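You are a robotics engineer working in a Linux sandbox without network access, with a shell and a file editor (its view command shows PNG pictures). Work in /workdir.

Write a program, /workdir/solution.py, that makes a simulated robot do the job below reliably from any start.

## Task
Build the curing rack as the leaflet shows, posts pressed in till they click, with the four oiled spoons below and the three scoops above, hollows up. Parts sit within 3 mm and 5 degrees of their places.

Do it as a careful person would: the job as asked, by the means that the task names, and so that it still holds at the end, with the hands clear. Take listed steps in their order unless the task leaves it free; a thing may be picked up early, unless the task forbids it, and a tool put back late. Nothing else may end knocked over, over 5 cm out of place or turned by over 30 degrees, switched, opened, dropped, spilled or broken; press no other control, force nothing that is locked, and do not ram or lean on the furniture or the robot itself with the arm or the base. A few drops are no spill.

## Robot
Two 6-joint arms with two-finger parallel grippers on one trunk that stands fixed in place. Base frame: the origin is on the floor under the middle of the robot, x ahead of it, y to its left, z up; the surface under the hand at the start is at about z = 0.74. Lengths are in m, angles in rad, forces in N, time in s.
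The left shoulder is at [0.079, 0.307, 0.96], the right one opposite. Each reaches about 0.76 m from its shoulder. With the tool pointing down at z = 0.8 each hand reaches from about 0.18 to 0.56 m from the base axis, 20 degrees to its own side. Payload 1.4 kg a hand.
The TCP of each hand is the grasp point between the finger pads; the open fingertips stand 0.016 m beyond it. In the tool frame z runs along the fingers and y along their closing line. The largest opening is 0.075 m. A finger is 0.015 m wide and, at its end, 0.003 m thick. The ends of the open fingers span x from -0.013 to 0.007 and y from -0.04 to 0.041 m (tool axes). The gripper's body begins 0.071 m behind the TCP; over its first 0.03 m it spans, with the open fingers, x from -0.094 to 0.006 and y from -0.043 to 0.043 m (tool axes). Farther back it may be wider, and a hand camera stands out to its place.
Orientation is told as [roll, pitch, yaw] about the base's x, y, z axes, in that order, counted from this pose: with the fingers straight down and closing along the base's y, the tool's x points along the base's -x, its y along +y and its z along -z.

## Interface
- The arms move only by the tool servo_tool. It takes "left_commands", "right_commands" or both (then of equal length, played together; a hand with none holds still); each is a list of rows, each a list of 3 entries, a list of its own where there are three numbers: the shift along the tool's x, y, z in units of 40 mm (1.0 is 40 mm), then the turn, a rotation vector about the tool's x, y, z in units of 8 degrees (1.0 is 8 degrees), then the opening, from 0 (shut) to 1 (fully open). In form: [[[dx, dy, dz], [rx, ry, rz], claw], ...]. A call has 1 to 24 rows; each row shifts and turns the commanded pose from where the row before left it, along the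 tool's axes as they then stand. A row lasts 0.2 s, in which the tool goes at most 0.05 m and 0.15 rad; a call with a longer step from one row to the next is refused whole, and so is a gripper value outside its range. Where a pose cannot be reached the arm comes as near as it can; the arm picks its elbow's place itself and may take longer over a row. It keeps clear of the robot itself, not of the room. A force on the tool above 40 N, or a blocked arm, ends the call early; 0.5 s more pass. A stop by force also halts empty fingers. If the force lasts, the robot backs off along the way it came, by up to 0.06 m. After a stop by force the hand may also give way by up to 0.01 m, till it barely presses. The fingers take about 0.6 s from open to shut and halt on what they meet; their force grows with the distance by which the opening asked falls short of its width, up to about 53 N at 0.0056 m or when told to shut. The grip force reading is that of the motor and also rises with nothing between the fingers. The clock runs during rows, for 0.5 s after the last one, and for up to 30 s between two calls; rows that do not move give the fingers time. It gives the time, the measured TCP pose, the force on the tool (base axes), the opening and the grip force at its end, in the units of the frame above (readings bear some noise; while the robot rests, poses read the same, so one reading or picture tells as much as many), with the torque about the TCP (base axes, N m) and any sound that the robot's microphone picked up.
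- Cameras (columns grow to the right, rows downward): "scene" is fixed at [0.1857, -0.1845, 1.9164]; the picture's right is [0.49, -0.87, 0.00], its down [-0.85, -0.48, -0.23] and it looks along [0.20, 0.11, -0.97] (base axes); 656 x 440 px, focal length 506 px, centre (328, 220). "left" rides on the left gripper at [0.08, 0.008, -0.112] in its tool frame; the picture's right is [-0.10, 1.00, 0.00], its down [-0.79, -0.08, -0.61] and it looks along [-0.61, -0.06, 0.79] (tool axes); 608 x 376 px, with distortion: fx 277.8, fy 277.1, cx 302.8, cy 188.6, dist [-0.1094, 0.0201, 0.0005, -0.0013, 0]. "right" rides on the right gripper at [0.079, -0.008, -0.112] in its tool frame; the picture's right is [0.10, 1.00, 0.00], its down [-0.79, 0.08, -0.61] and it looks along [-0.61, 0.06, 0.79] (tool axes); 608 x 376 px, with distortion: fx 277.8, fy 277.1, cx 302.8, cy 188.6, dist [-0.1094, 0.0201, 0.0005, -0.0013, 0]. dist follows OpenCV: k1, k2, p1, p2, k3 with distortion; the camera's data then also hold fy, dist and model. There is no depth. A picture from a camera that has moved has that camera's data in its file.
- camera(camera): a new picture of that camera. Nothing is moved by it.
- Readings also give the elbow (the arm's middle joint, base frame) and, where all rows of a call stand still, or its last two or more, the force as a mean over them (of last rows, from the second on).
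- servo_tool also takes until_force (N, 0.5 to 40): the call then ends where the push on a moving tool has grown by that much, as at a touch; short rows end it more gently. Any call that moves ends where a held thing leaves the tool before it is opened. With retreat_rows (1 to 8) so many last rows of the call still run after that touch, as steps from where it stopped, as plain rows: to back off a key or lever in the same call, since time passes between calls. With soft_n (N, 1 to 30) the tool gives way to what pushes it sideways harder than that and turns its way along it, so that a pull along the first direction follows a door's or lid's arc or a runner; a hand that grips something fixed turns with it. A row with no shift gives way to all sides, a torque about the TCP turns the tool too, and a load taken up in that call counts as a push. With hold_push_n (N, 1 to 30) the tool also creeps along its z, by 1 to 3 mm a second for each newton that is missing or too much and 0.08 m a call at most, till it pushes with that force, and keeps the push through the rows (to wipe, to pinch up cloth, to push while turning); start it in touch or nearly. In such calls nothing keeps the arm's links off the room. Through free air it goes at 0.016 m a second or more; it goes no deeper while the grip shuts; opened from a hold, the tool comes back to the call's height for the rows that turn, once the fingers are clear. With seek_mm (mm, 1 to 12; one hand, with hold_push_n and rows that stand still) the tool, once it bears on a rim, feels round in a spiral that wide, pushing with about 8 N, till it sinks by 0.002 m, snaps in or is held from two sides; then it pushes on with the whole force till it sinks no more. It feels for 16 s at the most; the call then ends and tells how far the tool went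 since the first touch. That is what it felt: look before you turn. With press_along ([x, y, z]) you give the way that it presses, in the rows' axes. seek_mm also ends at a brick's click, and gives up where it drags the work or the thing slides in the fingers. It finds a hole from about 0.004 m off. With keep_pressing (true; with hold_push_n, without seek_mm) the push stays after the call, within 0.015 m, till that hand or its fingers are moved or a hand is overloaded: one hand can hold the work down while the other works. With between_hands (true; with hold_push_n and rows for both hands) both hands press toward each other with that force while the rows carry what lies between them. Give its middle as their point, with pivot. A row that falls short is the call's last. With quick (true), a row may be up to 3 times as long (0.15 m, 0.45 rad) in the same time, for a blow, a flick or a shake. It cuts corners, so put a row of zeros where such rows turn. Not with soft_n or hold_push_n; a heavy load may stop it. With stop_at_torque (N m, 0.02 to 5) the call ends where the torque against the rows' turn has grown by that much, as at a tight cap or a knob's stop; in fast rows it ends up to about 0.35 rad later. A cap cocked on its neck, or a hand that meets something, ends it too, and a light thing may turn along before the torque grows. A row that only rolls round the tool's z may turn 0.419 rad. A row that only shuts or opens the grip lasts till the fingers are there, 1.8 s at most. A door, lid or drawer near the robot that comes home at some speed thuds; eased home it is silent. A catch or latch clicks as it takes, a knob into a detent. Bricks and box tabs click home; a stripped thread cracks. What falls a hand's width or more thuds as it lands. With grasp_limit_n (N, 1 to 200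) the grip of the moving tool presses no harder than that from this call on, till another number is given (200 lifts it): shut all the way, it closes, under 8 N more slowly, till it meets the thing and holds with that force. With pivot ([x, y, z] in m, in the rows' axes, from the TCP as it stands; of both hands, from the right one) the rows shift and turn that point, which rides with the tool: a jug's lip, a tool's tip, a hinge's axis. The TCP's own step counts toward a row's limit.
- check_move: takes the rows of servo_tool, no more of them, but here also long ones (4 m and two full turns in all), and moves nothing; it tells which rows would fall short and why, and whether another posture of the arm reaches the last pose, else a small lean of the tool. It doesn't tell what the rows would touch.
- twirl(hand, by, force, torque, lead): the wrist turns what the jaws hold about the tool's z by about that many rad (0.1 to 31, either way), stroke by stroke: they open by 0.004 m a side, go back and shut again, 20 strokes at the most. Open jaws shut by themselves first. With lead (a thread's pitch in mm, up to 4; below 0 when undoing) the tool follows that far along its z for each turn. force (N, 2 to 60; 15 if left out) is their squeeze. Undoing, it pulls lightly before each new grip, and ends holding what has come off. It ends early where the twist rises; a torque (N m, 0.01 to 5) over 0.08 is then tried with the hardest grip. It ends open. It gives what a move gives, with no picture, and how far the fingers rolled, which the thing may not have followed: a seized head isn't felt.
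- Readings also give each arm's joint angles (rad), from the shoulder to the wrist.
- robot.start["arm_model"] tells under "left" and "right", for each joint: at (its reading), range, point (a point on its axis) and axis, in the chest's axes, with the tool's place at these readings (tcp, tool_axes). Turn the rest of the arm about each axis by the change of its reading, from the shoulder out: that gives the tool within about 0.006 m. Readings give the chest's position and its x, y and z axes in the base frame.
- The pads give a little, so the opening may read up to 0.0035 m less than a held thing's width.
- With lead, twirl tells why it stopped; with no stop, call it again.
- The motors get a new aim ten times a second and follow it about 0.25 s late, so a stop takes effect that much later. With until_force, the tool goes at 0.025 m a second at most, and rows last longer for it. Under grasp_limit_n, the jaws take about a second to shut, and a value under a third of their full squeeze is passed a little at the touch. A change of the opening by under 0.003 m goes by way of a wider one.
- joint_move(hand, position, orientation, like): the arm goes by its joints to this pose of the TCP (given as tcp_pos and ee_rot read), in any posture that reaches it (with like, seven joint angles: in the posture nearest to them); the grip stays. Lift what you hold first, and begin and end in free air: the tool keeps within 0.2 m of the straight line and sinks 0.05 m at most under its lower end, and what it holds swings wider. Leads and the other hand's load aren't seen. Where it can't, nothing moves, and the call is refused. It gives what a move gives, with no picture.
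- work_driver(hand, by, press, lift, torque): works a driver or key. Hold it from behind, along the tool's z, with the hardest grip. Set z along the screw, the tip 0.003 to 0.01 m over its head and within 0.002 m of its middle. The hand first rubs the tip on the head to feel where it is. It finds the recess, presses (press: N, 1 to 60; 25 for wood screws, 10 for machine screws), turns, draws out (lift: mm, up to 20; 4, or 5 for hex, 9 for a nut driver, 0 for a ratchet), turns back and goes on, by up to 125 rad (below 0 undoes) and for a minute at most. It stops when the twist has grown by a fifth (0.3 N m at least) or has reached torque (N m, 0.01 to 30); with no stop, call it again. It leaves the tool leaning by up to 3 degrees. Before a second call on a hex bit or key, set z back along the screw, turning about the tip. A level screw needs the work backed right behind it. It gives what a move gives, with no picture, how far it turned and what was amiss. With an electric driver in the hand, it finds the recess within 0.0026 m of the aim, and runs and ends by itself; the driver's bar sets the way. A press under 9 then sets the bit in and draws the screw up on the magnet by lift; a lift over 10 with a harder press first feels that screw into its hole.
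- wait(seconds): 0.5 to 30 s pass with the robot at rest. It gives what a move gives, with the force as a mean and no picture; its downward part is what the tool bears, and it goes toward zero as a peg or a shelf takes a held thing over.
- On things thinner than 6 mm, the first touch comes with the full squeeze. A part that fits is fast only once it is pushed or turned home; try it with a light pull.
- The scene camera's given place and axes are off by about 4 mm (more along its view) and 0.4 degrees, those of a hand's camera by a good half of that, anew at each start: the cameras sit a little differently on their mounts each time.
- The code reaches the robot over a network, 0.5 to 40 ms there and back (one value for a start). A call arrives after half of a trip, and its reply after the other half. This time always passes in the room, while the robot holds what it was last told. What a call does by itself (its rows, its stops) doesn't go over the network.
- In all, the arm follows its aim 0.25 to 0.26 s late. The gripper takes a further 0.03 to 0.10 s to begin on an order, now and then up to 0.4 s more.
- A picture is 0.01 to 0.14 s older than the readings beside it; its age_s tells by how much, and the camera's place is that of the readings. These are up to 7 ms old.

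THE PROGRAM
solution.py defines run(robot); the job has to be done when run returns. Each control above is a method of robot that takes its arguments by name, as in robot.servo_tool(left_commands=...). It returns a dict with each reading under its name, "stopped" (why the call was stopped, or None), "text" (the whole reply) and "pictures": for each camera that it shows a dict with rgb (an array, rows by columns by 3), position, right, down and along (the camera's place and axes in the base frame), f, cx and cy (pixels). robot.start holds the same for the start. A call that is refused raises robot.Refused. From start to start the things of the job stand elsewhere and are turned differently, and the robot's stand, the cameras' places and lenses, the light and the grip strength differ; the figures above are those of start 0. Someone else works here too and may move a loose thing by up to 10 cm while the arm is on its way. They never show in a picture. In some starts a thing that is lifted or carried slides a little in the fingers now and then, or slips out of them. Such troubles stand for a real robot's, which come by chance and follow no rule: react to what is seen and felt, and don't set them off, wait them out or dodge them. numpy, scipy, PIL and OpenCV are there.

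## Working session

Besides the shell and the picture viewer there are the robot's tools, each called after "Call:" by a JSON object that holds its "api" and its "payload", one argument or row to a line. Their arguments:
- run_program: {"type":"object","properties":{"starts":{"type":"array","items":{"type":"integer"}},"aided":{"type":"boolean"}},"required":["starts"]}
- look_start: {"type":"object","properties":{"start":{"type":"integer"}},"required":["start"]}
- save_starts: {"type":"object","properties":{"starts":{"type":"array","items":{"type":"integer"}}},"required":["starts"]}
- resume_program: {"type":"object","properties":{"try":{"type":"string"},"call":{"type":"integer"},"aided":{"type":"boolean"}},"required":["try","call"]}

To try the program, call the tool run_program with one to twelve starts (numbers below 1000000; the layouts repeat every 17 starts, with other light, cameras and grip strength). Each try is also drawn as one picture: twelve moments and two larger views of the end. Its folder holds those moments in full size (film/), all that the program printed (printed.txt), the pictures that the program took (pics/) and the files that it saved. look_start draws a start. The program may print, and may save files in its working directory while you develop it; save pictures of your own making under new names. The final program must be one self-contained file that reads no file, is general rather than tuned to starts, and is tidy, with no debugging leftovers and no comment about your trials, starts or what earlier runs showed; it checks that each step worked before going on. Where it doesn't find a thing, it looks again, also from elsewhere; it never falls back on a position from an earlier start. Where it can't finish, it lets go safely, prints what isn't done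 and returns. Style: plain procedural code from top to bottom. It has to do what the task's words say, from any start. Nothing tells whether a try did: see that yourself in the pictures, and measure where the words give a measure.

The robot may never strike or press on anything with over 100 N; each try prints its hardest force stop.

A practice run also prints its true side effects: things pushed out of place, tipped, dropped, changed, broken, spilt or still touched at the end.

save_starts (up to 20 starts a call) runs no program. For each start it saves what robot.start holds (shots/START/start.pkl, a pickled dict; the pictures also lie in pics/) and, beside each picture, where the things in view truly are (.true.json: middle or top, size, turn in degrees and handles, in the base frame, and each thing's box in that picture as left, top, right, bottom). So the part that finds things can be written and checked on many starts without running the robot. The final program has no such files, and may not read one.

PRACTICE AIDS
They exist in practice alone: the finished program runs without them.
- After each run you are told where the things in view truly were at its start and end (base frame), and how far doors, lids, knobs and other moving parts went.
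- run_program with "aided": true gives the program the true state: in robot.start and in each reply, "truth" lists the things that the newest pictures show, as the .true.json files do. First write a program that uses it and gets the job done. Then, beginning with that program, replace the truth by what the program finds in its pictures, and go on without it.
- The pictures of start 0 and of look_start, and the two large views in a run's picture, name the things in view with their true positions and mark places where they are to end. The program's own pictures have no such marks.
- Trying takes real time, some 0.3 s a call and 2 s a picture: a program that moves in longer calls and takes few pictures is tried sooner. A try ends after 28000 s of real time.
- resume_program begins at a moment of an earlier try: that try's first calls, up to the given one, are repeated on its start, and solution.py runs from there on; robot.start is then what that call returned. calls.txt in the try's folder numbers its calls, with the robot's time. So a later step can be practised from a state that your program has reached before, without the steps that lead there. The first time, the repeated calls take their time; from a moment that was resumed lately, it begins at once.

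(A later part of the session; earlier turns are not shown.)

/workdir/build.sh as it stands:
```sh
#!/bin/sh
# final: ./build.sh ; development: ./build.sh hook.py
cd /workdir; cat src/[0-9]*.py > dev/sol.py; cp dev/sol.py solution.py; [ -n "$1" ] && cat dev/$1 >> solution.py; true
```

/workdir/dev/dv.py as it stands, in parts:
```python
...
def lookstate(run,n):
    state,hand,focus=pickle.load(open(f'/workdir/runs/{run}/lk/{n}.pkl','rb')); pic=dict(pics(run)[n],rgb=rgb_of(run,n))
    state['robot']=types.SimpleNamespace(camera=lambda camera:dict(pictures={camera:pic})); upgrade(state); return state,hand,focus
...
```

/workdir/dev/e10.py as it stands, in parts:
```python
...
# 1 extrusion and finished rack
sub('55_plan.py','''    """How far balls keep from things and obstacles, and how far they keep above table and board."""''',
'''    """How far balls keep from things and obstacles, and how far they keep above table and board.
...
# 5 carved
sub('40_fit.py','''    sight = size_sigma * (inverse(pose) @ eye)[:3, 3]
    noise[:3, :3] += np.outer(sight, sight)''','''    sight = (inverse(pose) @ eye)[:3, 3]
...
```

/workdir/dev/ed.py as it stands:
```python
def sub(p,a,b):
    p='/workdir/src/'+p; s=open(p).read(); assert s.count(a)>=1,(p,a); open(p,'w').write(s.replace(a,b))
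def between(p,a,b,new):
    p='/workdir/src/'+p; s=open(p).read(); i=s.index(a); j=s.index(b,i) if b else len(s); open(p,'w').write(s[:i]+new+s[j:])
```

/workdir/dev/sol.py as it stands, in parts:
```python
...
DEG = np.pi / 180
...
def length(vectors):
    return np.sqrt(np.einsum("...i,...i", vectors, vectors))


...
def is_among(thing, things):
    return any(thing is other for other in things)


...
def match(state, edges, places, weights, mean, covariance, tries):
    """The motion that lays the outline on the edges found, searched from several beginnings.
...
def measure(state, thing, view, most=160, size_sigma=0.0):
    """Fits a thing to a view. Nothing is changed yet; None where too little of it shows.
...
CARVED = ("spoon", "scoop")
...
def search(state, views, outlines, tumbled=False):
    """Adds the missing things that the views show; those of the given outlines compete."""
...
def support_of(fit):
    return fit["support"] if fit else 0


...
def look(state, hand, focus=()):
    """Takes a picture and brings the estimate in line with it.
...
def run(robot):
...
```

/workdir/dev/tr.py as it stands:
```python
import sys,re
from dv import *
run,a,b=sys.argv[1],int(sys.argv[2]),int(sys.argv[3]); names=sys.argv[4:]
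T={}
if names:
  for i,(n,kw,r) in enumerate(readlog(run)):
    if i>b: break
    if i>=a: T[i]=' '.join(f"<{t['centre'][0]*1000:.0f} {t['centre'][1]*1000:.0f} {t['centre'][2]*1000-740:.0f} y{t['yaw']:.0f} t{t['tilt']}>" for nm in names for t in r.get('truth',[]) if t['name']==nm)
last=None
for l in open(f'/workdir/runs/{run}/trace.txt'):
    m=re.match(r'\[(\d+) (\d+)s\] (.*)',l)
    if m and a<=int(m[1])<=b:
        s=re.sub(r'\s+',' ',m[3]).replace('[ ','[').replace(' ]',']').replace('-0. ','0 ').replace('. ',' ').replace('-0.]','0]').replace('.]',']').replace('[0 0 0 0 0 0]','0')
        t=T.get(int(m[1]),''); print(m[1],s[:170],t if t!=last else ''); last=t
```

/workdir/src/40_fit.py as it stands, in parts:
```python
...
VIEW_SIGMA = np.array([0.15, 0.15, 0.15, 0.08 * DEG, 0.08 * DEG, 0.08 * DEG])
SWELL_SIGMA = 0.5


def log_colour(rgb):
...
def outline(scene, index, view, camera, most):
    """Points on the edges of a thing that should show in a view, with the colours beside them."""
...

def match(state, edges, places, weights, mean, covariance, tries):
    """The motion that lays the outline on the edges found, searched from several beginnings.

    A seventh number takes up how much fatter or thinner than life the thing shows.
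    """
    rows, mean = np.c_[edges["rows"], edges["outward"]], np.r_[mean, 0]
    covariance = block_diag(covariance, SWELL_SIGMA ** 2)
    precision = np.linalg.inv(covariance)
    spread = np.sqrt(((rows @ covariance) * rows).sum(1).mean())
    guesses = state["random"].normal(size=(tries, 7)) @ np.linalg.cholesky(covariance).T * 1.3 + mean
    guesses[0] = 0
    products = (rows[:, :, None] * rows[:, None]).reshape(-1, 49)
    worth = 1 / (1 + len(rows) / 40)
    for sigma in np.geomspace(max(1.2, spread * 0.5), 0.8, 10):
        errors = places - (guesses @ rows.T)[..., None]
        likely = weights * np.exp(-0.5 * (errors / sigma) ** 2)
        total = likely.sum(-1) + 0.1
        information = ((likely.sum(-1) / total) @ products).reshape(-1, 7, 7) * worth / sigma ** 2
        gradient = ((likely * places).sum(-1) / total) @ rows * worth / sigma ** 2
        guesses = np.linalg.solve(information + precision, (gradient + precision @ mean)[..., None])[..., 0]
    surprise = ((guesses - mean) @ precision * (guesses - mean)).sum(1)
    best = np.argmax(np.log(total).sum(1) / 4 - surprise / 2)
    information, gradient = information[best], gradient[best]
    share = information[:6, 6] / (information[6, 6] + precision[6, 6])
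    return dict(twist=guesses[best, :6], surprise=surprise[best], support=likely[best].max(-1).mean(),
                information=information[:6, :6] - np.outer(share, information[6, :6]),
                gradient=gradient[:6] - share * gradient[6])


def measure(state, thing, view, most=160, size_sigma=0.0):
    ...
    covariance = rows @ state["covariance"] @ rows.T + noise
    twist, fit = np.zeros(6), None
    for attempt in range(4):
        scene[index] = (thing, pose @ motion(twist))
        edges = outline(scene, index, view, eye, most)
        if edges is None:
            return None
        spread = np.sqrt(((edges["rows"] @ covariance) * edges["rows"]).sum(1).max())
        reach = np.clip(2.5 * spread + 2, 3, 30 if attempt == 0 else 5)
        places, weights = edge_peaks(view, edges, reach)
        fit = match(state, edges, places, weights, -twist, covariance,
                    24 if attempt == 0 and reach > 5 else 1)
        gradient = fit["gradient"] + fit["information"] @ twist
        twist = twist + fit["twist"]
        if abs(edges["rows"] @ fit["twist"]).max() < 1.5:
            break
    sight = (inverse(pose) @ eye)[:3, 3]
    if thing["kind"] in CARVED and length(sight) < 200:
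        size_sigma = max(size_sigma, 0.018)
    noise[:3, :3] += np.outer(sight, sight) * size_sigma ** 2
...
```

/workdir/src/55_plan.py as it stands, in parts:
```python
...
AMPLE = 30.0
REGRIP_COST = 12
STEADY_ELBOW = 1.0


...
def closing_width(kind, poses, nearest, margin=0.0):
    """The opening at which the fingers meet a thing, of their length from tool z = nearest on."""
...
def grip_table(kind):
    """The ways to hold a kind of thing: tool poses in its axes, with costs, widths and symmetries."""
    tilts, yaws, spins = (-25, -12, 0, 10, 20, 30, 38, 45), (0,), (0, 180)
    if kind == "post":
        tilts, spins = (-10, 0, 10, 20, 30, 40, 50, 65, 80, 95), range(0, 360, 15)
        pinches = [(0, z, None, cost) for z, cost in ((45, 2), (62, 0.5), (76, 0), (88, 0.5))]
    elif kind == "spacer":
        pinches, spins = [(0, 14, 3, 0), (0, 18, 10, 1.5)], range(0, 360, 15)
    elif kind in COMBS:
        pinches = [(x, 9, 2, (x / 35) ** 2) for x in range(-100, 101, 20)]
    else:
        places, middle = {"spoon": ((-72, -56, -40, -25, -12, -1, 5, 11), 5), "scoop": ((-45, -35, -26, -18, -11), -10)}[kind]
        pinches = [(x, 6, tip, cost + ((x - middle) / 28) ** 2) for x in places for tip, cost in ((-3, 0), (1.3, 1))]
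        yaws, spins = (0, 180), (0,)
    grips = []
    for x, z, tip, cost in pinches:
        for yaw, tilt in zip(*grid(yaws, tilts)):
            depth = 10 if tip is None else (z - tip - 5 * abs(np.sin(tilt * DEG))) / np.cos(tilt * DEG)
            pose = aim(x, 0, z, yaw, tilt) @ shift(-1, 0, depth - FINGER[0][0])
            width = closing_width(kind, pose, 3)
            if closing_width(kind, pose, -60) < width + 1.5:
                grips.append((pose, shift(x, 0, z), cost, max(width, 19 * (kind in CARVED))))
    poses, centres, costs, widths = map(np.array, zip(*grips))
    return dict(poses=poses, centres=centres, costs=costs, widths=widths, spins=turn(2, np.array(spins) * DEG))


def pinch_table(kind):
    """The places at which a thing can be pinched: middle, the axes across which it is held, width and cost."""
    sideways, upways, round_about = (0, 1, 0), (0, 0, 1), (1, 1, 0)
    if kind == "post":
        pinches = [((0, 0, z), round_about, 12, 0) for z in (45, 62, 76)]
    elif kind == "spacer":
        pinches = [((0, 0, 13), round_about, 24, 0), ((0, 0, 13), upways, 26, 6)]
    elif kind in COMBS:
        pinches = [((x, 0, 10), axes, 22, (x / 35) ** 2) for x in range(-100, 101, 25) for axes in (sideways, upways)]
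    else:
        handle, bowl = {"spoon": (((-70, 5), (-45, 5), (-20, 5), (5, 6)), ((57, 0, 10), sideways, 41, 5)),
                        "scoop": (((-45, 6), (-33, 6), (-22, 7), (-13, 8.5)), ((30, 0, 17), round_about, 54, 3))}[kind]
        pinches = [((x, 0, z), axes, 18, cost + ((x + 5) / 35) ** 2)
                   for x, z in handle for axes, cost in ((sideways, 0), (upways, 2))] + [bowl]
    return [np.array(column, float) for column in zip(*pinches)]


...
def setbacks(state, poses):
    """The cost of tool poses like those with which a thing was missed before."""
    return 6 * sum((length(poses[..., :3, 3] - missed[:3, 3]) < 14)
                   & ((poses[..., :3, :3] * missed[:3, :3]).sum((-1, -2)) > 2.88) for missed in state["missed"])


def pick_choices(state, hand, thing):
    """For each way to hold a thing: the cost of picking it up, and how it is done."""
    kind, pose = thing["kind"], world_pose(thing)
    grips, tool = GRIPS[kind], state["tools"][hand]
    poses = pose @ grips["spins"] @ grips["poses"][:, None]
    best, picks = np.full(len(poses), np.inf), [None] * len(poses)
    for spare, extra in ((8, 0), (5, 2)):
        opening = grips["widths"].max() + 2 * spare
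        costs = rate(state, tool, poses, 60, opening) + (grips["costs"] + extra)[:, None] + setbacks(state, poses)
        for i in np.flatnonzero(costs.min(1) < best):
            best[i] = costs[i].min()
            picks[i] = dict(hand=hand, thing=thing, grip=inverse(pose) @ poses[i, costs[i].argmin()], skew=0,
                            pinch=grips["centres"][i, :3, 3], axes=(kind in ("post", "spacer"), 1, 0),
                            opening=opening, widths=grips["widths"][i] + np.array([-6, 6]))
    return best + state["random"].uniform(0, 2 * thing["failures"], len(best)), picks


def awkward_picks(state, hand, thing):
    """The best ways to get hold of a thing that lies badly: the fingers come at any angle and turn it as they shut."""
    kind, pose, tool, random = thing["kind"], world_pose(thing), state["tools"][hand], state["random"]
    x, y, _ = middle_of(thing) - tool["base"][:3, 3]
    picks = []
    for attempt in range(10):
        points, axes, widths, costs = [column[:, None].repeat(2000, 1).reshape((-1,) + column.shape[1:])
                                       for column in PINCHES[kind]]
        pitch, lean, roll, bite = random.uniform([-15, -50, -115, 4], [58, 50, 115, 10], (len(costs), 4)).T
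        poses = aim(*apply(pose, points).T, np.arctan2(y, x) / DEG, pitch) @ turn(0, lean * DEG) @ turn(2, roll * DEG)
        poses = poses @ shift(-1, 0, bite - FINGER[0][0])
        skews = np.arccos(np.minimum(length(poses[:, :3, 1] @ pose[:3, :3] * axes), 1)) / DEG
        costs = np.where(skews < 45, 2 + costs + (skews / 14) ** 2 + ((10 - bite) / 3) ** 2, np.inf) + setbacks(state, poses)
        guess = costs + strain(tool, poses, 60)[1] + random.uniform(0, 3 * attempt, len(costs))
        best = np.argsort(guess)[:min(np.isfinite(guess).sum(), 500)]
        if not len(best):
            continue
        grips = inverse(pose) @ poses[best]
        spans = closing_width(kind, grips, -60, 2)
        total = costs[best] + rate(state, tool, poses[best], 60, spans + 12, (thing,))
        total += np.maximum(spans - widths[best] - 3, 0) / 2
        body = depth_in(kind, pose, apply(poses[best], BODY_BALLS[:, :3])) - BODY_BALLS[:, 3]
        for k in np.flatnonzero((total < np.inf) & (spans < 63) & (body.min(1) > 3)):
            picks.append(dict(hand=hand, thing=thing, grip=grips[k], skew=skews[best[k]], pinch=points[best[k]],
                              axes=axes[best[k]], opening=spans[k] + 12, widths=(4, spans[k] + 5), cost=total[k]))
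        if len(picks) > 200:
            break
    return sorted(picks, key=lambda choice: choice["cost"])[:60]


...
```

```bash
cd /workdir/dev; cat lk.py mv.py; python tr.py 016_start79 651 726 'oiled scoop' | cut -c1-260; python lk.py 016_start79 654 658 670 674 686 692
```

```text
import sys,cv2; from mont import mont
run=sys.argv[1]; ns=sys.argv[2:]
ims=[cv2.imread(f'../runs/{run}/lk/{n}.jpg') for n in ns]
mont(ims,2 if len(ns)<5 else 3,'../v/a.png',ns,1 if len(ns)<5 else .66)
# prints the moments at which things (of the given names) truly moved
import sys
from dv import *
run=sys.argv[1]; a,b=int(sys.argv[2]),int(sys.argv[3]); names=sys.argv[4:]
known=[]
for i,(n,kw,r) in enumerate(readlog(run)):
    if i>b: break
    for t in r.get('truth',[]):
        if names and t['name'] not in names: continue
        k=(t['name'],np.array(t['centre'])*1000-[0,0,740],t['yaw'],t['tilt'])
        if not any(q[0]==k[0] and length(q[1]-k[1])<2.5 and abs((q[2]-k[2]+180)%360-180)<4 for q in known):
            known.append(k)
            if i>=a: print(i,n,k[0],k[1].round(),'y',k[2],'t',k[3])
651  look right tool [0.1 0.1 0.3 0 0 -0.1] scoop handle comb [0.3 0 0.1 0 0 0] <520 554 10 y-7 t0> <554 367 24 y-2 t0> <562 266 18 y-87 t39>
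651 STEP scoop handle comb True [0.8 0.1] 
651 PLAN scoop [66 9.5 80] left at [542.7 290.7 22.8] tilt 46 pinch [-13 0 8.5] w 23.0 cost 7.6 skew 5 roll 34 
653  travel right [220 -430 280] True err [-0.8 0.2 -0.7] 
655  travel left [514 300.8 64.4] True err [0.9 -0.8 -0.1] 
656  look left tool [0.4 0.6 -0.3 -0.1 0.1 -0.1] scoop [0 0.1 0 0.1 0 -0.1] 
657  slide [516.9 299.8 60.4] err [-2.4 -0.3 -1.2] [0.1 -0.1 -0.3] F [0 -0.8 1.6] 
658  slide [542.8 290.6 22.9] err [-0.5 -2.5 1.5] [0.5 -1.1 0.8] F [-6.9 0.4 5.9] 
659  look left tool [0 0.8 -0.2 -0.1 0 0.1] scoop 0 
662  settle [0.1 -2.4 2.1] -> [0.3 -0.5 0.8] [-1.2 -0.2 -0.1] n 3 e1.98 
663  claw 0 -> 24.6 <520 554 10 y-7 t0> <555 366 24 y-2 t0> <565 265 19 y-90 t38>
664  claw 30.0 -> 29.7 <520 554 10 y-7 t0> <556 366 24 y-1 t0> <567 266 18 y-86 t40>
665  slide [533.1 297.2 44.5] err [2.5 3 -3.6] [-0.5 0.9 -0.1] F [3.3 -0.4 -4.7] <520 554 10 y-7 t0> <556 366 24 y-1 t0> <567 266 18 y-85 t38>
666  slide [535.6 300.2 43.9] err [0.6 0.8 -3.2] [-0.1 0.4 0] F [-3 -0.9 0] 
667  slide [535.6 300.2 95.6] err [1.8 1.5 -4] [-0.3 0.4 0.1] F [1.4 0.1 -4.9] 
667  pick False 
667 PLAN scoop [66 9.5 80] left at [542.4 287.3 23.1] tilt 35 pinch [-13 0 8.5] w 22.1 cost 24.4 skew 6 roll -34 
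670  travel left [513.8 283 65.4] True err [-0.2 0.2 -0.4] 
671  look left tool [-0.4 0.6 0.5 -0.1 -0.1 0] scoop [-0.1 3.3 -2 -1.4 0.5 1.2] 
672  slide [520.4 283.6 61.9] err [4.1 0.1 4.9] [1.4 0.3 0.1] F [-5.8 -0.3 3] 
673  slide [546.3 287.5 23.8] err [-3.4 -0.6 -0.7] [-1.1 -0.3 -0.2] F [-9.1 -1.1 7.8] 
674  look left tool [1.5 -0.2 -0.3 0 0.3 0] scoop [-0.4 -0.6 -0.9 -0.7 0.4 0.1] 
679  settle [-3.2 -2.3 0.8] -> [-1.1 -2 0.6] [-1.4 1.3 -0.6] n 5 e1.97 
680  claw 0 -> 23.2 <520 554 10 y-7 t0> <558 367 24 y0 t0> <572 269 20 y-82 t35>
681  claw 29.1 -> 29.3 <520 554 10 y-7 t0> <558 367 24 y0 t0> <573 269 20 y-87 t44>
682  slide [538.9 289.5 46.8] err [3.9 6 -4.5] [1.2 -2 0.3] F [5.9 0.8 -5.2] <520 554 10 y-7 t0> <558 367 24 y0 t0> <571 271 18 y-88 t41>
683  slide [542.9 295.5 45.3] err [2.9 6 -2.6] [0.8 -1.7 0] F [-1.5 0.4 0.9] 
684  slide [542.9 295.5 97.1] err [5.6 5.8 -3] [1.7 -1.6 0] F [0.2 0.7 -3.9] 
684  pick False 
684 PLAN scoop [66 9.5 80] left at [548.6 294.1 21.5] tilt 55 pinch [-13 0 8.5] w 23.9 cost 15.1 skew 12 roll 25 
687  travel left [527 307.4 66.8] True err [-0.3 0.2 0.4] 
688  look left tool [-0.2 0.9 -0.3 -0.1 0 0] scoop [-2.2 5.2 -2.4 5.2 -1.5 -2.6] 
688  pick False 
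688 PLAN scoop [66 9.5 80] left at [552.9 291.3 25.2] tilt 27 pinch [-13 0 8.5] w 31.6 cost 21.1 skew 21 roll 25 
690  travel left [532.7 297.1 69.9] True err [-0.9 0.5 -0.5] 
691  look left tool [-0.7 -0.7 0.7 0.1 -0.2 0.1] scoop [-2.3 0.1 0.8 0.2 0.3 -0.1] 
692  slide [534.1 298.8 65.9] err [2.5 0.1 4.1] [-0.6 0.4 0.1] F [0.5 0.3 1.8] 
693  slide [552.3 293.5 25.6] err [0 0.5 0.6] [0 0.4 -0.2] F [-6.7 0.3 3] 
694  look left tool [0.4 0.6 -0.6 -0.1 0 0] scoop [0.3 -0.4 -0.2 0.1 0 0.1] 
695  settle [0.6 1.3 1.8] -> [0.4 1.2 0.9] [0.4 0.1 0.3] n 1 e1.77 
696  claw 0 -> 24.6 <520 554 10 y-7 t0> <561 366 24 y-1 t0> <571 270 19 y-93 t36>
697  slide [553.3 294.3 29.5] err [1.1 0.5 -1.9] [0 0 0] F [-4.2 0.9 0] <520 554 10 y-7 t0> <563 366 24 y-1 t0> <571 269 19 y-94 t35>
698  slide [553.3 294.3 60.7] err [0.6 0.3 -4.5] [0 0 0] F [2.9 -0.9 -4.5] <520 554 10 y-7 t0> <563 366 24 y-1 t0> <571 269 47 y-95 t35>
700  look left tool [-0.2 -0.9 0.8 0.1 -0.1 -0.1] scoop [0.6 -1.8 2 -5.9 -1.1 -6.7] 
700  pick True 
702  travel left [461.6 -6.7 121.4] True err [1.6 -0.7 0.2] <520 554 10 y-7 t0> <563 366 24 y-1 t0> <491 -17 113 y-1 t1>
703  look left tool [0.8 -0.5 -0.5 0.1 0.1 0.1] scoop [-0.2 -0.2 0.1 -0.5 0.5 -0.3] board [0.2 0.2 0 0 0 0.1] 
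709  settle [0.1 -1.2 10.8] -> [-0.1 -0.4 0] [0.1 0.6 0] n 6 e0.91 <520 554 10 y-7 t0> <563 366 24 y-1 t0> <491 -16 102 y0 t1>
710  look left tool [-0.2 0.4 -0.2 0 0 -0.1] scoop [-0.1 -0.1 0 -0.4 0.3 -0.1] board [0.2 0 0 0 0 0] 
710  line_up True 
713  lower [0.1 0.1 9.6] -> [-0.5 0.6 -0.2] [0.3 0.8 0.1] F [1.2 -0.2 2.7] <520 554 10 y-7 t0> <563 366 24 y-1 t0> <491 -14 92 y0 t1>
714  look left tool [-0.4 0.8 0 0 0 -0.1] scoop [0 0 0 -0.2 0.2 0] board [0.2 0 0 0 0 0] 
716  settle [-0.2 1.6 -0.2] -> [0.1 0 -0.3] [0.1 0.8 0.1] n 2 e0.93 <520 554 10 y-7 t0> <563 366 24 y-1 t0> <491 -15 92 y0 t1>
717  look left tool [-0.3 0.2 -0.1 0 0 -0.1] scoop [0 -0.1 -0.1 -0.1 0.1 0] board [0.1 0 0 0 0 0] 
717  line_up True 
719  lower [0.5 0.2 3.2] -> [-0.2 0.2 0.8] [0 1 0.2] F [4.5 -1.1 3.8] <520 554 10 y-7 t0> <563 366 24 y-1 t0> <491 -15 90 y0 t1>
720  look left tool [-0.3 0.5 -0.7 0.1 0 0] scoop [0 0 0 -0.1 0 0] board 0 
720  feel 0.3 of 9 [0 -0.3 0.3 -0.1 0.9 0.1] 
720  lay True 
721  claw 33.9 -> 34.2 <520 554 10 y-7 t0> <563 366 24 y-1 t0> <491 -16 90 y0 t0>
722  slide [462 -3.4 120.8] err [1.5 -1.6 -6] [0.1 -0.3 -0.2] F [4.3 -3.5 -1.8] 
723  slide [463.5 -5.1 117.8] err [0.2 -0.5 -2.7] [-0.2 -0.1 0.2] F [-6.2 3.7 -2.1] 
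724  slide [463.5 -5.1 155.9] err [2 -2.2 -0.8] [0.2 -0.8 0.2] F [-10.5 6.8 -2.5] 
725  look left tool [0.3 -0.4 0.1 0.1 0.1 0] scoop [1.4 0.1 -0.1 0.3 0.3 0.3] board [0.7 0.6 0 0 0 0] 
725  put True scoop board [66 9.5 80] off [1.5 0.6]  
725 PLAN scoop [0 9.5 80] left at [526.2 373.6 27.5] tilt 32 pinch [-18 0 6] w 25.0 cost 1.5 skew 0 roll 3 [ WARN:0@0.033] global loadsave.cpp:275 findDecoder imread_('../runs/016_start79/lk/654.jpg'): can't open/read file: check file path/integrity
[ WARN:0@0.033] global loadsave.cpp:275 findDecoder imread_('../runs/016_start79/lk/658.jpg'): can't open/read file: check file path/integrity
[ WARN:0@0.033] global loadsave.cpp:275 findDecoder imread_('../runs/016_start79/lk/670.jpg'): can't open/read file: check file path/integrity
[ WARN:0@0.051] global loadsave.cpp:275 findDecoder imread_('../runs/016_start79/lk/686.jpg'): can't open/read file: check file path/integrity
[ WARN:0@0.051] global loadsave.cpp:275 findDecoder imread_('../runs/016_start79/lk/692.jpg'): can't open/read file: check file path/integrity
Traceback (most recent call last):
  File "/workdir/dev/lk.py", line 4, in <module>
    mont(ims,2 if len(ns)<5 else 3,'../v/a.png',ns,1 if len(ns)<5 else .66)
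    ~~~~^^^^^^^^^^^^^^^^^^^^^^^^^^^^^^^^^^^^^^^^^^^^^^^^^^^^^^^^^^^^^^^^^^^
  File "/workdir/dev/mont.py", line 6, in mont
    if scale!=1: im=cv2.resize(im,None,fx=scale,fy=scale,interpolation=cv2.INTER_CUBIC if scale>1 else cv2.INTER_AREA)
                    ~~~~~~~~~~^^^^^^^^^^^^^^^^^^^^^^^^^^^^^^^^^^^^^^^^^^^^^^^^^^^^^^^^^^^^^^^^^^^^^^^^^^^^^^^^^^^^^^^^
cv2.error: OpenCV(4.12.0) :-1: error: (-5:Bad argument) in function 'resize'
> Overload resolution failed:
>  - src data type = object is not supported
>  - Expected Ptr<cv::UMat> for argument 'src'
```

```bash
cd /workdir/dev; python lk.py 016_start79 656 659 674 694
```

```text
(no output)
```

View /workdir/v/a.png

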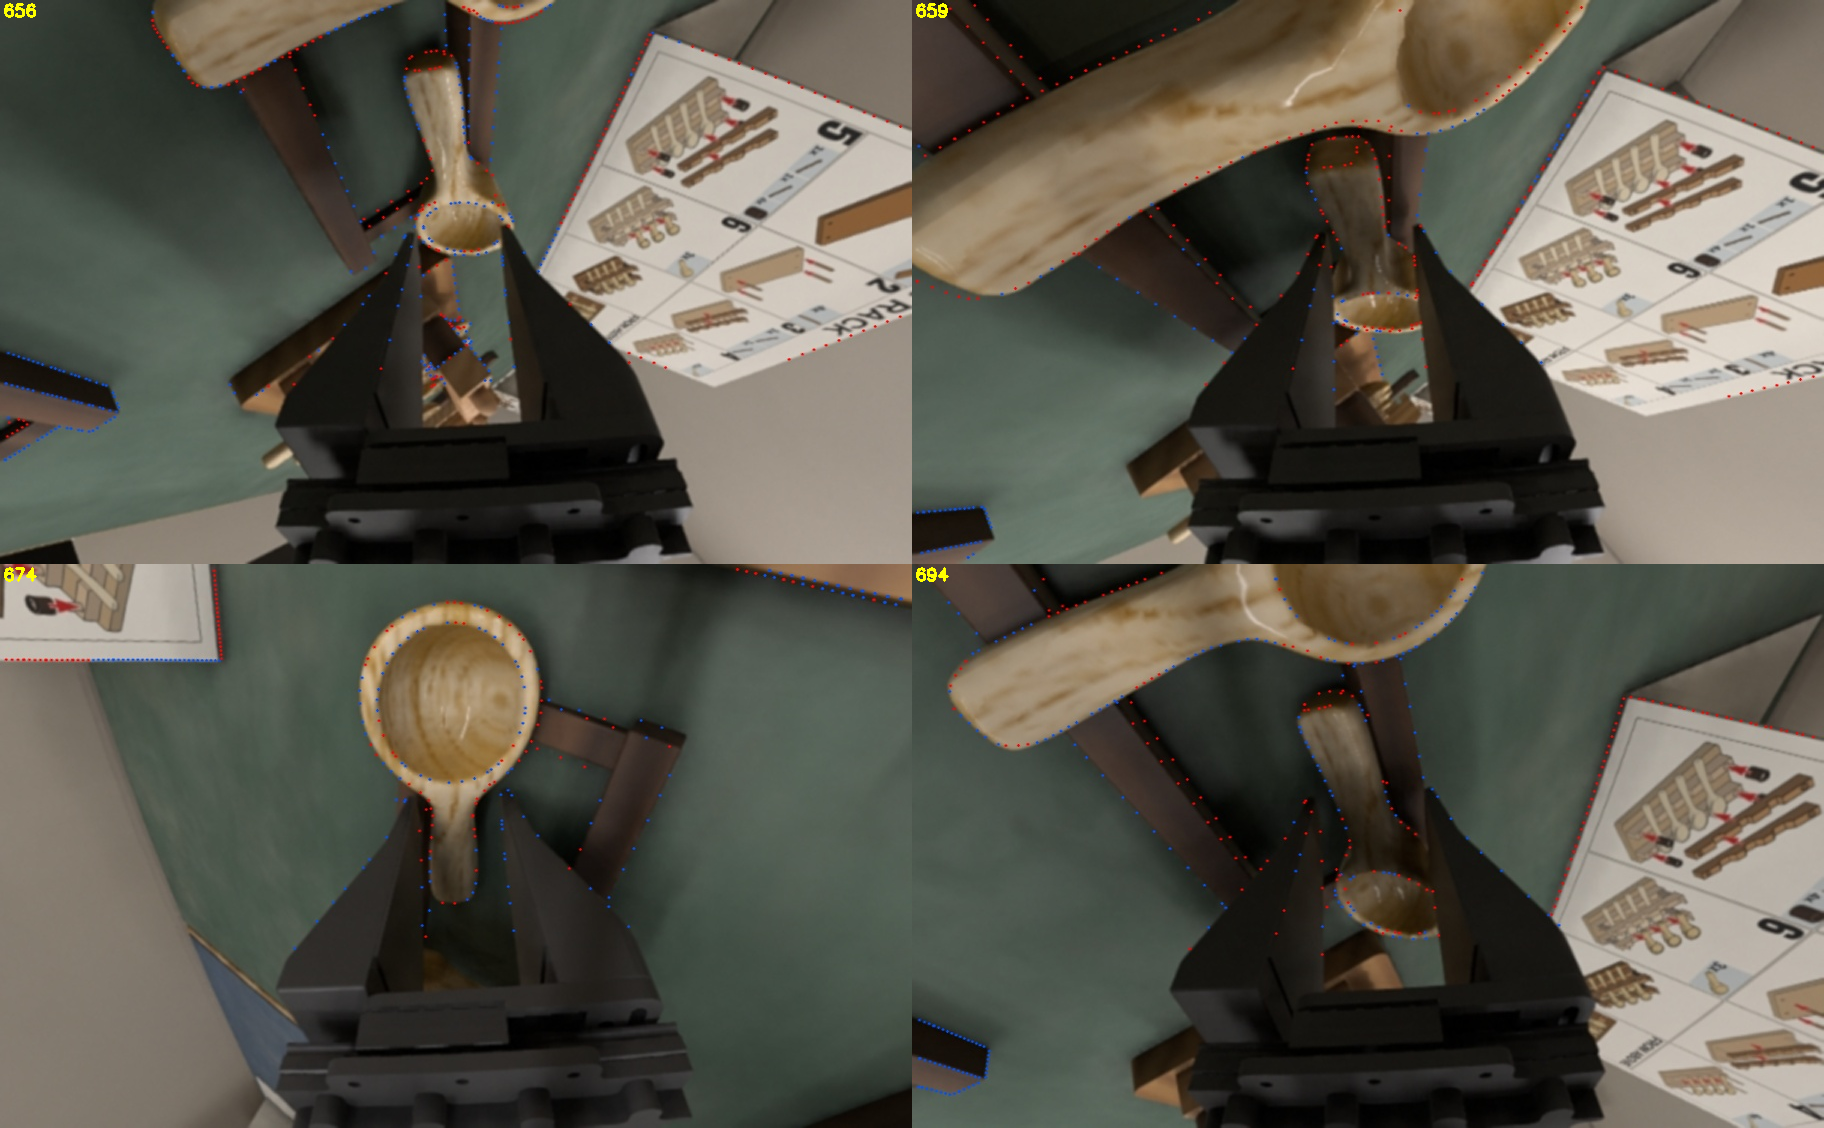

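```bash
cd /workdir/dev; cat > w1.py <<'EOF'
import re,glob,collections,numpy as np
R=collections.defaultdict(list)
for f in sorted(glob.glob('/workdir/runs/01[3-6]_*/trace.txt')):
    cur=None
    for l in open(f):
        m=re.match(r'\[(\d+) \d+s\] PLAN (.*?) \[.*tilt (\d+) pinch \[(.*?)\] w (\S+) cost \S+ skew (\d+)',l)
        if m: cur=m
        m=re.search(r'claw 0 -> (\S+)',l)
        if m and cur:
            k=cur[2]; x=float(cur[4].split()[0]) if k in('spoon','scoop') else 0; sk=int(cur[6])>0
            R[(k.split()[-1],x,sk)].append((float(m[1]),float(cur[5]),f[14:25]+'@'+cur[1])); cur=None
for k in sorted(R):
    v=R[k]; a=np.array([x[:2] for x in v]); print(k,len(v),np.percentile(a[:,0],[0,10,50,90,100]).round(1),'over:',[x for x in v if x[0]>x[1]-1.5 or x[0]<x[1]-(14 if k[2] else 11)])
EOF
python w1.py
```

```text
('comb', 0, False) 52 [20.9 21.3 21.5 21.7 21.9] over: []
('comb', 0, True) 3 [21.2 21.2 21.4 21.7 21.8] over: []
('post', 0, False) 48 [10.2 10.4 10.6 10.8 10.9] over: []
('scoop', -45.0, False) 1 [17.5 17.5 17.5 17.5 17.5] over: []
('scoop', -35.0, False) 1 [16.7 16.7 16.7 16.7 16.7] over: []
('scoop', -26.0, False) 10 [19.2 19.3 20.  20.7 21.8] over: []
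('scoop', -22.0, True) 1 [23.5 23.5 23.5 23.5 23.5] over: []
('scoop', -18.0, False) 30 [17.6 21.  22.5 23.2 23.8] over: [(23.8, 25.0, '016_start81@941')]
('scoop', -13.0, True) 4 [23.2 23.4 24.2 24.6 24.6] over: [(24.6, 23.0, '016_start79@651'), (23.2, 22.1, '016_start79@667')]
('scoop', -11.0, False) 3 [23.4 23.4 23.6 24.  24.1] over: [(24.1, 25.0, '016_start77@751'), (23.6, 25.0, '016_start77@782')]
('scoop', 30.0, True) 12 [ 0.   7.8 47.5 49.6 50.3] over: [(13.6, 59.5, '016_start81@780'), (7.4, 59.4, '016_start83@707'), (11.8, 57.8, '016_start83@757'), (13.5, 55.2, '016_start84@1360'), (0.0, 57.3, '016_start84@1402')]
('spacer', 0, False) 47 [22.3 22.4 22.7 22.9 23.1] over: []
('spacer', 0, True) 1 [22.5 22.5 22.5 22.5 22.5] over: []
('spoon', -56.0, False) 1 [15.1 15.1 15.1 15.1 15.1] over: []
('spoon', -12.0, False) 1 [16.1 16.1 16.1 16.1 16.1] over: []
('spoon', -1.0, False) 1 [18.3 18.3 18.3 18.3 18.3] over: []
('spoon', 5.0, False) 47 [17.7 18.8 19.5 19.8 20.1] over: []
('spoon', 5.0, True) 1 [18.8 18.8 18.8 18.8 18.8] over: [(18.8, 18.1, '016_start75@426')]
('spoon', 11.0, False) 7 [19.6 19.9 20.2 20.4 20.5] over: []
```

```bash
cd /workdir/dev; python tr.py 016_start84 1360 1445 'oiled scoop' | cut -c1-250 | grep -v 'line_up\|settle'; python lk.py 016_start84 1384 1390 1398 1401
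```

```text
1360  look right tool [0.3 -0.5 0.6 0.2 0.1 0] scoop handle comb [0.1 0.1 0 0 -0.2 -0.1] <644 422 14 y97 t6> <730 251 10 y-74 t0> <618 166 14 y96 t43>
1360 STEP scoop handle comb True [1.2 0.3] 
1360 PLAN scoop [66 9.5 80] left at [604.6 192.4 27.1] tilt 21 pinch [30 0 17] w 55.2 cost 24.7 skew 15 roll -21 
1362  travel right [220 -430 280] True err [-1.9 -0.7 -0.1] 
1364  travel left [590.9 198.4 66.7] True err [1.1 -0.6 -0.1] 
1365  look left tool [-0.3 -0.9 -0.6 0.2 -0.1 0.1] scoop [-0.1 -0.2 0 0 0 0] 
1366  slide [592.7 197.6 62.1] err [1.3 0.8 2.7] [0.3 0.1 -0.3] F [-6.8 0 1.8] 
1367  slide [604.8 192.3 27.2] err [-1 -1.7 -0.7] [-0.1 0.4 0.1] F [-10.6 2 4.1] 
1368  look left tool [-1.7 0.1 -0.8 0 -0.1 -0.2] scoop [-0.3 -0.1 0 0 0 0] 
1369  claw 0 -> 13.5 <644 422 14 y97 t6> <730 251 10 y-74 t0> <599 150 20 y64 t114>
1370  slide [613.9 190.2 33.9] err [1.9 -0.6 -1.2] [0.5 0 -0.4] F [1.5 -0.4 -0.7] <644 422 14 y97 t6> <730 251 10 y-74 t0> <599 150 21 y63 t114>
1371  slide [613.9 190.2 65.1] err [2 -0.3 -7.4] [0 -0.1 -0.3] F [0.1 0.4 -4.5] <644 422 14 y97 t6> <730 251 10 y-74 t0> <595 153 42 y56 t112>
1373  look left tool [-1.1 1.1 1.1 -0.2 -0.1 -0.2] scoop 0 
1373  pick True 
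1375  travel left [350.1 137.6 36] True err [-0.4 -0.1 -1.5] <644 422 14 y97 t6> <730 251 10 y-74 t0> <308 121 46 y15 t85>
1376  look left tool [-0.1 -0.2 -0.4 0 -0.1 0.1] scoop 0 board 0 
1378  look left tool [0.2 -0.1 0 0 0 0.1] scoop 0 board 0 
1379  lower [1 -0.3 4] -> [0 0.4 0.1] [0 -0.1 -0.1] F [-0.3 0.3 2.8] <644 422 14 y97 t6> <730 251 10 y-74 t0> <308 122 34 y15 t85>
1380  look left tool [0.1 -0.5 -0.4 0 0 0.2] scoop 0 board [0 -0.1 0 0 0 0] 
1380  feel -0.2 of 0 [0.4 0.4 -0.2 0 0 0] 
1380  lay True 
1381  claw 22.6 -> 22.4 <644 422 14 y97 t6> <730 251 10 y-74 t0> <300 110 10 y22 t0>
1382  slide [354.4 134.1 46.1] err [-1.5 0.9 -2.9] [0.2 0.1 0.2] F [6.9 -3 -2.9] 
1383  slide [352.8 134.9 46.3] err [-1.8 0.7 -2.2] [-0.1 0.2 0] F [7.9 -1.5 -3.1] 
1384  slide [352.8 134.9 84.3] err [-2.2 0.7 -4.9] [0.2 0 0] F [1.5 0 -3.2] 
1385  look left tool [-0.7 0.3 0.6 -0.1 -0.1 -0.1] scoop 0 board [0 -0.1 0.1 0 0 0] 
1385  put True scoop table [330.1 109.8 0] off [0.6 0]  
1385 PLAN scoop [66 9.5 80] right at [319.3 92 17.8] tilt 20 pinch [-18 0 6] w 25.0 cost 1.8 skew 0 roll 0 
1387  travel left [220 430 280] True err [-3 -1.7 -0.9] 
1389  travel right [319.3 92 50] True err [1 1.1 0.4] 
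1390  look right tool [0 -0.7 -0.5 0.1 0 0] scoop 0 
1391  slide [319.3 92 45] err [0.1 0.3 0] [0.2 0 0.2] F [-0.3 0.3 2.8] 
1392  STOPPED stopped in row 5 (right hand): the force on the tool changed by as much as was asked; the commanded pose now lies on the row's line, as far along as the tool got 
1392  slide [319.3 92 17.8] err [-1.3 0.3 19.1] [-0.3 0 0.2] F [-0.4 -0.5 6.8] 
1393  slide [318 92.2 39.9] err [0.3 0.6 -2.6] [0 -0.1 0] F [0 -0.6 2.1] 
1394  slide [318 92.2 71.1] err [0.4 -0.4 -6.8] [-0.1 0.2 0] F [2.9 3.5 -3.9] 
1394  pick False 
1394 PLAN scoop [66 9.5 80] right at [316.4 87 16.4] tilt 45 pinch [-18 0 6] w 25.0 cost 3.6 skew 0 roll 0 
1396  travel right [316.4 87 50] True err [0.1 0.4 2.4] 
1397  look right tool [0.5 0.9 -0.2 -0.2 0.1 -0.2] scoop 0 
1398  slide [316.4 87 45] err [0.8 0.3 0.2] [-0.2 -0.4 -0.1] F [-2.1 -1 3] 
1399  slide [316.4 87 16.4] err [7.7 15.3 16.1] [-0.3 -4.5 0.3] F [-2 -3.7 14.1] <644 422 14 y97 t6> <730 251 10 y-74 t0> <310 128 10 y21 t0>
1400  look right tool [-2.6 -0.5 -0.1 0.1 -0.4 0] scoop 0 
1401  slide [325.4 103.3 37.6] err [1.9 3.6 0.9] [-0.1 -0.3 0] F [-2.8 -3.4 -0.3] <644 422 14 y97 t6> <730 251 10 y-74 t0> <311 129 10 y21 t0>
1402  slide [325.4 103.3 68.8] err [0.6 3 -0.7] [-0.1 -0.1 0.1] F [4.2 4.4 -3.4] 
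1402  pick False 
1402 PLAN scoop [66 9.5 80] left at [634.7 445.2 24.6] tilt 45 pinch [30 0 17] w 57.3 cost 8.5 skew 5 roll -9 
1404  travel right [220 -430 280] True err [-0.1 -0.4 1.5] 
1406  travel left [629.2 445.7 53.8] True err [-1 1.3 -2.6] 
1407  look left tool [0.3 -1.4 -0.3 0.2 0 -0.1] scoop 0 
1408  slide [630.1 445.6 48.9] err [0.1 0.5 1.5] [-0.2 -0.3 -0.7] F [0.6 0.1 0.4] 
1409  slide [634.7 445.2 24.7] err [-0.3 1.5 1.9] [-0.1 -0.3 -0.2] F [-9.4 -1.2 3.2] 
1410  look left tool [-1.8 0.2 -0.1 0 -0.2 -0.2] scoop 0 
1413  claw 0 -> 0.0 <622 400 18 y80 t15> <730 251 10 y-74 t0> <311 129 10 y21 t0>
1414  claw 64.3 -> 63.9 
1415  slide [632.5 447.5 51.7] err [3 0.2 -3.4] [0.2 -0.2 -0.1] F [9.2 2.2 -3.6] 
1416  slide [635.5 447.6 51.3] err [1.7 0.6 -1.9] [0 -0.3 -0.2] F [-5.2 -1.3 -0.7] 
1417  slide [635.5 447.6 82.5] err [1.4 1.9 -4.7] [-0.2 -0.1 -0.1] F [1.4 -0.5 -3.9] 
1417  pick False 
1417 PLAN scoop [66 9.5 80] right at [319.3 92 17.8] tilt 20 pinch [-18 0 6] w 25.0 cost 7.9 skew 0 roll 0 
1419  travel left [220 430 280] True err [-0.8 -0.6 -0.6] 
1421  travel right [319.3 92 50] True err [-0.4 -0.8 -1.5] 
1422  look right tool [0.5 -0.6 0 0.1 0.1 0.1] scoop 0 
1423  slide [319.3 92 45] err [0.4 1 1.4] [0.1 -0.2 0.2] F [-2.5 -5.6 1.9] 
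1424  slide [319.3 92 17.8] err [1.1 1.2 1.4] [0.3 -0.4 0.2] F [1.3 -0.9 2.8] <622 400 18 y80 t15> <730 251 10 y-74 t0> <308 134 10 y29 t0>
1425  FORGET scoop [329.9 110.4 0] 
1425  look right tool [-0.5 -0.7 -0.4 0.1 -0.1 0.1] scoop 0 
1426  slide [321.2 93 22.8] err [-0.4 1.6 -1.7] [0.1 -0.2 -0.2] F [4.3 5.4 -2.4] 
1427  slide [321.2 93 54] err [0.1 1.6 -4.9] [0 -0.6 -0.2] F [1.7 0.6 -4.5] 
1427  pick False 
1429  travel right [335 70 190] True err [-1.4 -0.3 -0.1] 
1430  look right tool [0.4 -0.3 1.1 0.1 0.1 -0.1] 
1433  travel right [380 0 190] True err [-1 -3 0.4] 
1434  look right tool [-0.3 0.3 0.5 -0.1 0 -0.1] 
1436  travel right [245 70 130] True err [1.7 -0.8 0] 
1437  look right tool [0.6 0.3 0.1 0 0.1 -0.2] 
1437 IDENTIFY 3 ['scoop'] -> [] 
1437 PLAN scoop [66 9.5 80] right at [285.2 122.3 17.6] tilt 20 pinch [-18 0 6] w 25.0 cost 3.4 skew 0 roll 0 
1439  travel right [285.3 122 50.2] True err [0.3 2.6 1.7] 
1440  look right tool [-0.5 -0.4 -0.2 0.1 -0.1 0.1] scoop [-0.7 0 -0.1 -0.2 0.1 0] 
1441  slide [284.7 121.8 45.1] err [-0.7 0.9 1.5] [-0.2 0 0.1] F [-0.7 -1 3.1] 
1442  slide [284.6 122 17.5] err [-2.1 -3.3 0.3] [0.5 1.1 -0.1] F [-1.4 -3 5.8] 
1443  look right tool [-0.4 -0.2 -0.1 0 0 0.1] scoop [-0.2 0.1 0.1 0.3 -0.1 0] [ WARN:0@0.024] global loadsave.cpp:275 findDecoder imread_('../runs/016_start84/lk/1384.jpg'): can't open/read file: check file path/integrity
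[ WARN:0@0.036] global loadsave.cpp:275 findDecoder imread_('../runs/016_start84/lk/1398.jpg'): can't open/read file: check file path/integrity
[ WARN:0@0.036] global loadsave.cpp:275 findDecoder imread_('../runs/016_start84/lk/1401.jpg'): can't open/read file: check file path/integrity
Traceback (most recent call last):
  File "/workdir/dev/lk.py", line 4, in <module>
    mont(ims,2 if len(ns)<5 else 3,'../v/a.png',ns,1 if len(ns)<5 else .66)
    ~~~~^^^^^^^^^^^^^^^^^^^^^^^^^^^^^^^^^^^^^^^^^^^^^^^^^^^^^^^^^^^^^^^^^^^
  File "/workdir/dev/mont.py", line 8, in mont
    if labels is not None: cv2.putText(im,str(labels[i]),(3,16),0,0.55,(0,255,255),2)
                           ~~~~~~~~~~~^^^^^^^^^^^^^^^^^^^^^^^^^^^^^^^^^^^^^^^^^^^^^^^
cv2.error: OpenCV(4.12.0) :-1: error: (-5:Bad argument) in function 'putText'
> Overload resolution failed:
>  - img data type = object is not supported
>  - Expected Ptr<cv::UMat> for argument 'img'
```

```bash
cd /workdir/dev; cat > e12.py <<'EOF'
from ed import *
sub('55_plan.py','max(width, 19 * (kind in CARVED))))','max(width, NECK_WIDTHS.get(kind, 0))))')
sub('55_plan.py','REGRIP_COST = 12\n','REGRIP_COST = 12\nNECK_WIDTHS = {"spoon": 20, "scoop": 23}  # the fingers meet the shoulders of the bowl\n')
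sub('55_plan.py','''widths=grips["widths"][i] + np.array([-6, 6]))''','''widths=(0.6 * grips["widths"][i], grips["widths"][i] + 6))''')
sub('55_plan.py','((30, 0, 17), round_about, 54, 3)','((30, 0, 12), round_about, 54, 3)')
sub('55_plan.py','((57, 0, 10), sideways, 41, 5)','((57, 0, 7), sideways, 41, 5)')
sub('55_plan.py','''        costs = np.where(skews < 45, 2 + costs + (skews / 14) ** 2 + ((10 - bite) / 3) ** 2, np.inf) + setbacks(state, poses)
''','''        shallow = 10 - bite + widths / 3 * np.sin(skews * DEG)
        costs = np.where(skews < 45, 2 + costs + (skews / 16) ** 2 + (shallow / 3) ** 2, np.inf) + setbacks(state, poses)
''')
sub('55_plan.py','''        spans = closing_width(kind, grips, -60, 2)
''','''        spans = np.maximum(closing_width(kind, grips, -60, 2), NECK_WIDTHS.get(kind, 0))
''')
sub('55_plan.py','''        total += np.maximum(spans - widths[best] - 3, 0) / 2''','''        total += np.maximum(spans - widths[best] - 5, 0) / 2''')
sub('55_plan.py','''opening=spans[k] + 12, widths=(4, spans[k] + 5), cost=total[k]))''','''opening=spans[k] + 12, cost=total[k],
                              widths=(0.4 * widths[best[k]], spans[k] + 5)))''')
EOF
python e12.py; cd ..; ./build.sh; cd dev; cat > seen.py <<'EOF'
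from dv import *
import re
from multiprocessing import Pool
def one(run):
    lines=open(f'/workdir/runs/{run}/trace.txt').read().split('\n'); jobs=[]; stage=None; last=None
    for l in lines:
        m=re.match(r'\[(\d+) \d+s\] +(\w+)(.*)',l)
        if not m: continue
        if m[2]=='PLAN': stage=0; cur=[]
        if m[2]=='look' and stage is not None: cur.append(int(m[1]))
        if m[2]=='pick' and stage is not None:
            ok='True' in m[3]; stage=None
            if cur: jobs.append((cur[0],'hover',ok))
            if ok: jobs.append((cur[-1],'hand',ok))
    R=[]
    for n,st,ok in jobs:
        state,hand,focus=lookstate(run,n)
        if not focus: continue
        t=focus[0]; t['seen']=False; v=look(state,hand,focus); f=measure(state,t,v) if is_among(t,state['things']) else None
        R.append((run[-2:],n,t['kind'],st,ok,t['seen'],is_among(t,state['things']),round(support_of(f),2),round(f['shown']) if f else 0))
    return R
if __name__=='__main__':
    R=sum(Pool(2).map(one,sys.argv[1:],1),[]); pickle.dump(R,open('seen.pkl','wb'))
    for k in ('post','spacer','comb','spoon','scoop'):
        for st in ('hover','hand'):
            A=[r for r in R if r[2].split()[-1]==k and r[3]==st]; print(k,st,len(A),'support',np.percentile([r[7] for r in A if r[5]],[0,10,50]),'unseen',[r[:2]+r[4:5]+r[7:] for r in A if not r[5] and r[6]])
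EOF
time python seen.py 016_start{68,73,74,75,76,77,78,79,80,81,83,84}
```

```text
post hover 48 support [0.59 0.74 0.85] unseen [('78', 40, True, np.float64(0.4), 243)]
post hand 48 support [0.46 0.62 0.73] unseen []
spacer hover 51 support [0.47 0.65 0.72] unseen []
spacer hand 48 support [0.49 0.58 0.69] unseen [('75', 547, True, np.float64(0.3), 240), ('79', 480, True, np.float64(0.45), 258)]
comb hover 60 support [0.   0.59 0.71] unseen []
comb hand 54 support [0.48 0.64 0.7 ] unseen [('79', 575, True, np.float64(0.36), 513)]
spoon hover 62 support [0.46 0.58 0.7 ] unseen []
spoon hand 57 support [0.52 0.59 0.76] unseen []
scoop hover 67 support [0.46 0.5  0.58] unseen [('68', 679, True, np.float64(0.4), 706), ('68', 780, True, np.float64(0.43), 482), ('73', 688, True, np.float64(0.38), 711), ('75', 827, True, np.float64(0.42), 385), ('76', 728, True, np.float64(0.4), 567), ('77', 785, True, np.float64(0.4), 447), ('77', 840, True, np.float64(0.38), 461), ('80', 865, True, np.float64(0.39), 696), ('81', 944, True, np.float64(0.31), 472), ('81', 1009, True, np.float64(0.44), 442), ('83', 729, False, np.float64(0.43), 579), ('84', 1390, False, np.float64(0.09), 517), ('84', 1397, False, np.float64(0.12), 439), ('84', 1407, False, np.float64(0.43), 719), ('84', 1422, False, np.float64(0.12), 494)]
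scoop hand 58 support [0.47 0.49 0.58] unseen [('68', 687, True, np.float64(0.24), 511), ('68', 720, True, np.float64(0.44), 368), ('68', 788, True, np.float64(0.43), 290), ('68', 818, True, np.float64(0.36), 288), ('73', 695, True, np.float64(0.35), 811), ('73', 762, True, np.float64(0.31), 834), ('73', 881, True, np.float64(0.45), 271), ('74', 687, True, np.float64(0.37), 385), ('75', 768, True, np.float64(0.3), 268), ('76', 735, True, np.float64(0.32), 496), ('76', 803, True, np.float64(0.3), 303), ('76', 840, True, np.float64(0.45), 846), ('77', 847, True, np.float64(0.42), 285), ('77', 889, True, np.float64(0.42), 316), ('77', 926, True, np.float64(0.41), 311), ('80', 878, True, np.float64(0.24), 884), ('81', 796, True, np.float64(0.09), 536), ('81', 920, True, np.float64(0.43), 790), ('81', 1017, True, np.float64(0.44), 291), ('83', 744, True, np.float64(0.4), 542), ('83', 771, True, np.float64(0.14), 678), ('84', 1373, True, np.float64(0.12), 669)]
real	2m18.225s
user	4m9.756s
sys	0m3.434s
```

```bash
cd /workdir/dev; cat inh.py; cat > e13.py <<'EOF'
from ed import *
sub('40_fit.py','''def match(state, edges, places, weights, mean, covariance, tries):''','''def match(state, edges, places, weights, mean, covariance, tries, blur):''')
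sub('40_fit.py','''    A seventh number takes up how much fatter or thinner than life the thing shows.
''','''    A seventh number takes up how much fatter or thinner than life the thing shows.
    Blur is how many pixels the edges may lie off a well placed outline.
''')
sub('40_fit.py','np.geomspace(max(1.2, spread * 0.5), 0.8, 10)','np.geomspace(max(1.5 * blur, spread * 0.5), blur, 10)')
sub('40_fit.py','''        reach = np.clip(2.5 * spread + 2, 3, 30 if attempt == 0 else 5)
''','''        blur = max(0.8, UNEVENNESS.get(thing["kind"], 0) * np.median(length(edges["rows"][:, :3])))
        reach = np.clip(2.5 * (spread + blur), 3, 30 if attempt == 0 else 3 + 2.5 * blur)
''')
sub('40_fit.py','''        fit = match(state, edges, places, weights, -twist, covariance,
                    24 if attempt == 0 and reach > 5 else 1)''','''        fit = match(state, edges, places, weights, -twist, covariance, 24 if attempt == 0 and spread > 1.2 else 1, blur)''')
sub('40_fit.py','SWELL_SIGMA = 0.5\n','SWELL_SIGMA = 0.5\nUNEVENNESS = {"spoon": 0.35, "scoop": 0.55}\n')
EOF
python e13.py; cd ..; ./build.sh
```

```text
# estimate (before each look) of the focus thing against truth, in the thing's own axes, and its pose in the tool
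from dv import *
run,a,b=sys.argv[1],int(sys.argv[2]),int(sys.argv[3])
L=[r.get('truth',[]) for n,kw,r in readlog(run)]
for n in range(a,b+1):
    if not os.path.exists(f'/workdir/runs/{run}/lk/{n}.pkl'): continue
    state,hand,focus=lookstate(run,n); cs=[t for t in focus if t['kind'] in CARVED]
    if not cs: continue
    t=cs[0]; T=state['tools'][hand]; s=''
    for k in range(2):
        c=middle_of(t); tr=min([np.array(x['centre'])*1000-[0,0,740] for x in L[n] if x['name'].startswith('oiled')] or [np.zeros(3)],key=lambda p:length(p-c))
        s+=f" true-est {((tr-c)@world_pose(t)[:3,:3]).round(1)} intool {apply(inverse(T['pose']),c[None])[0].round(1)}"
        if k==0:
            v=look(state,hand,focus)
    f=measure(state,t,v) if is_among(t,state['things']) else None
    bb=[x for TT in L[:n+1] for x in TT if x['name']=='drip board'][-1]
    print(n,'H' if in_hand(t) else '-',s,'board',((np.array(bb['centre'])*1000-[0,0,740]-middle_of(state['board']))@world_pose(t)[:3,:3]).round(1),f"s{support_of(f):.2f}")
```

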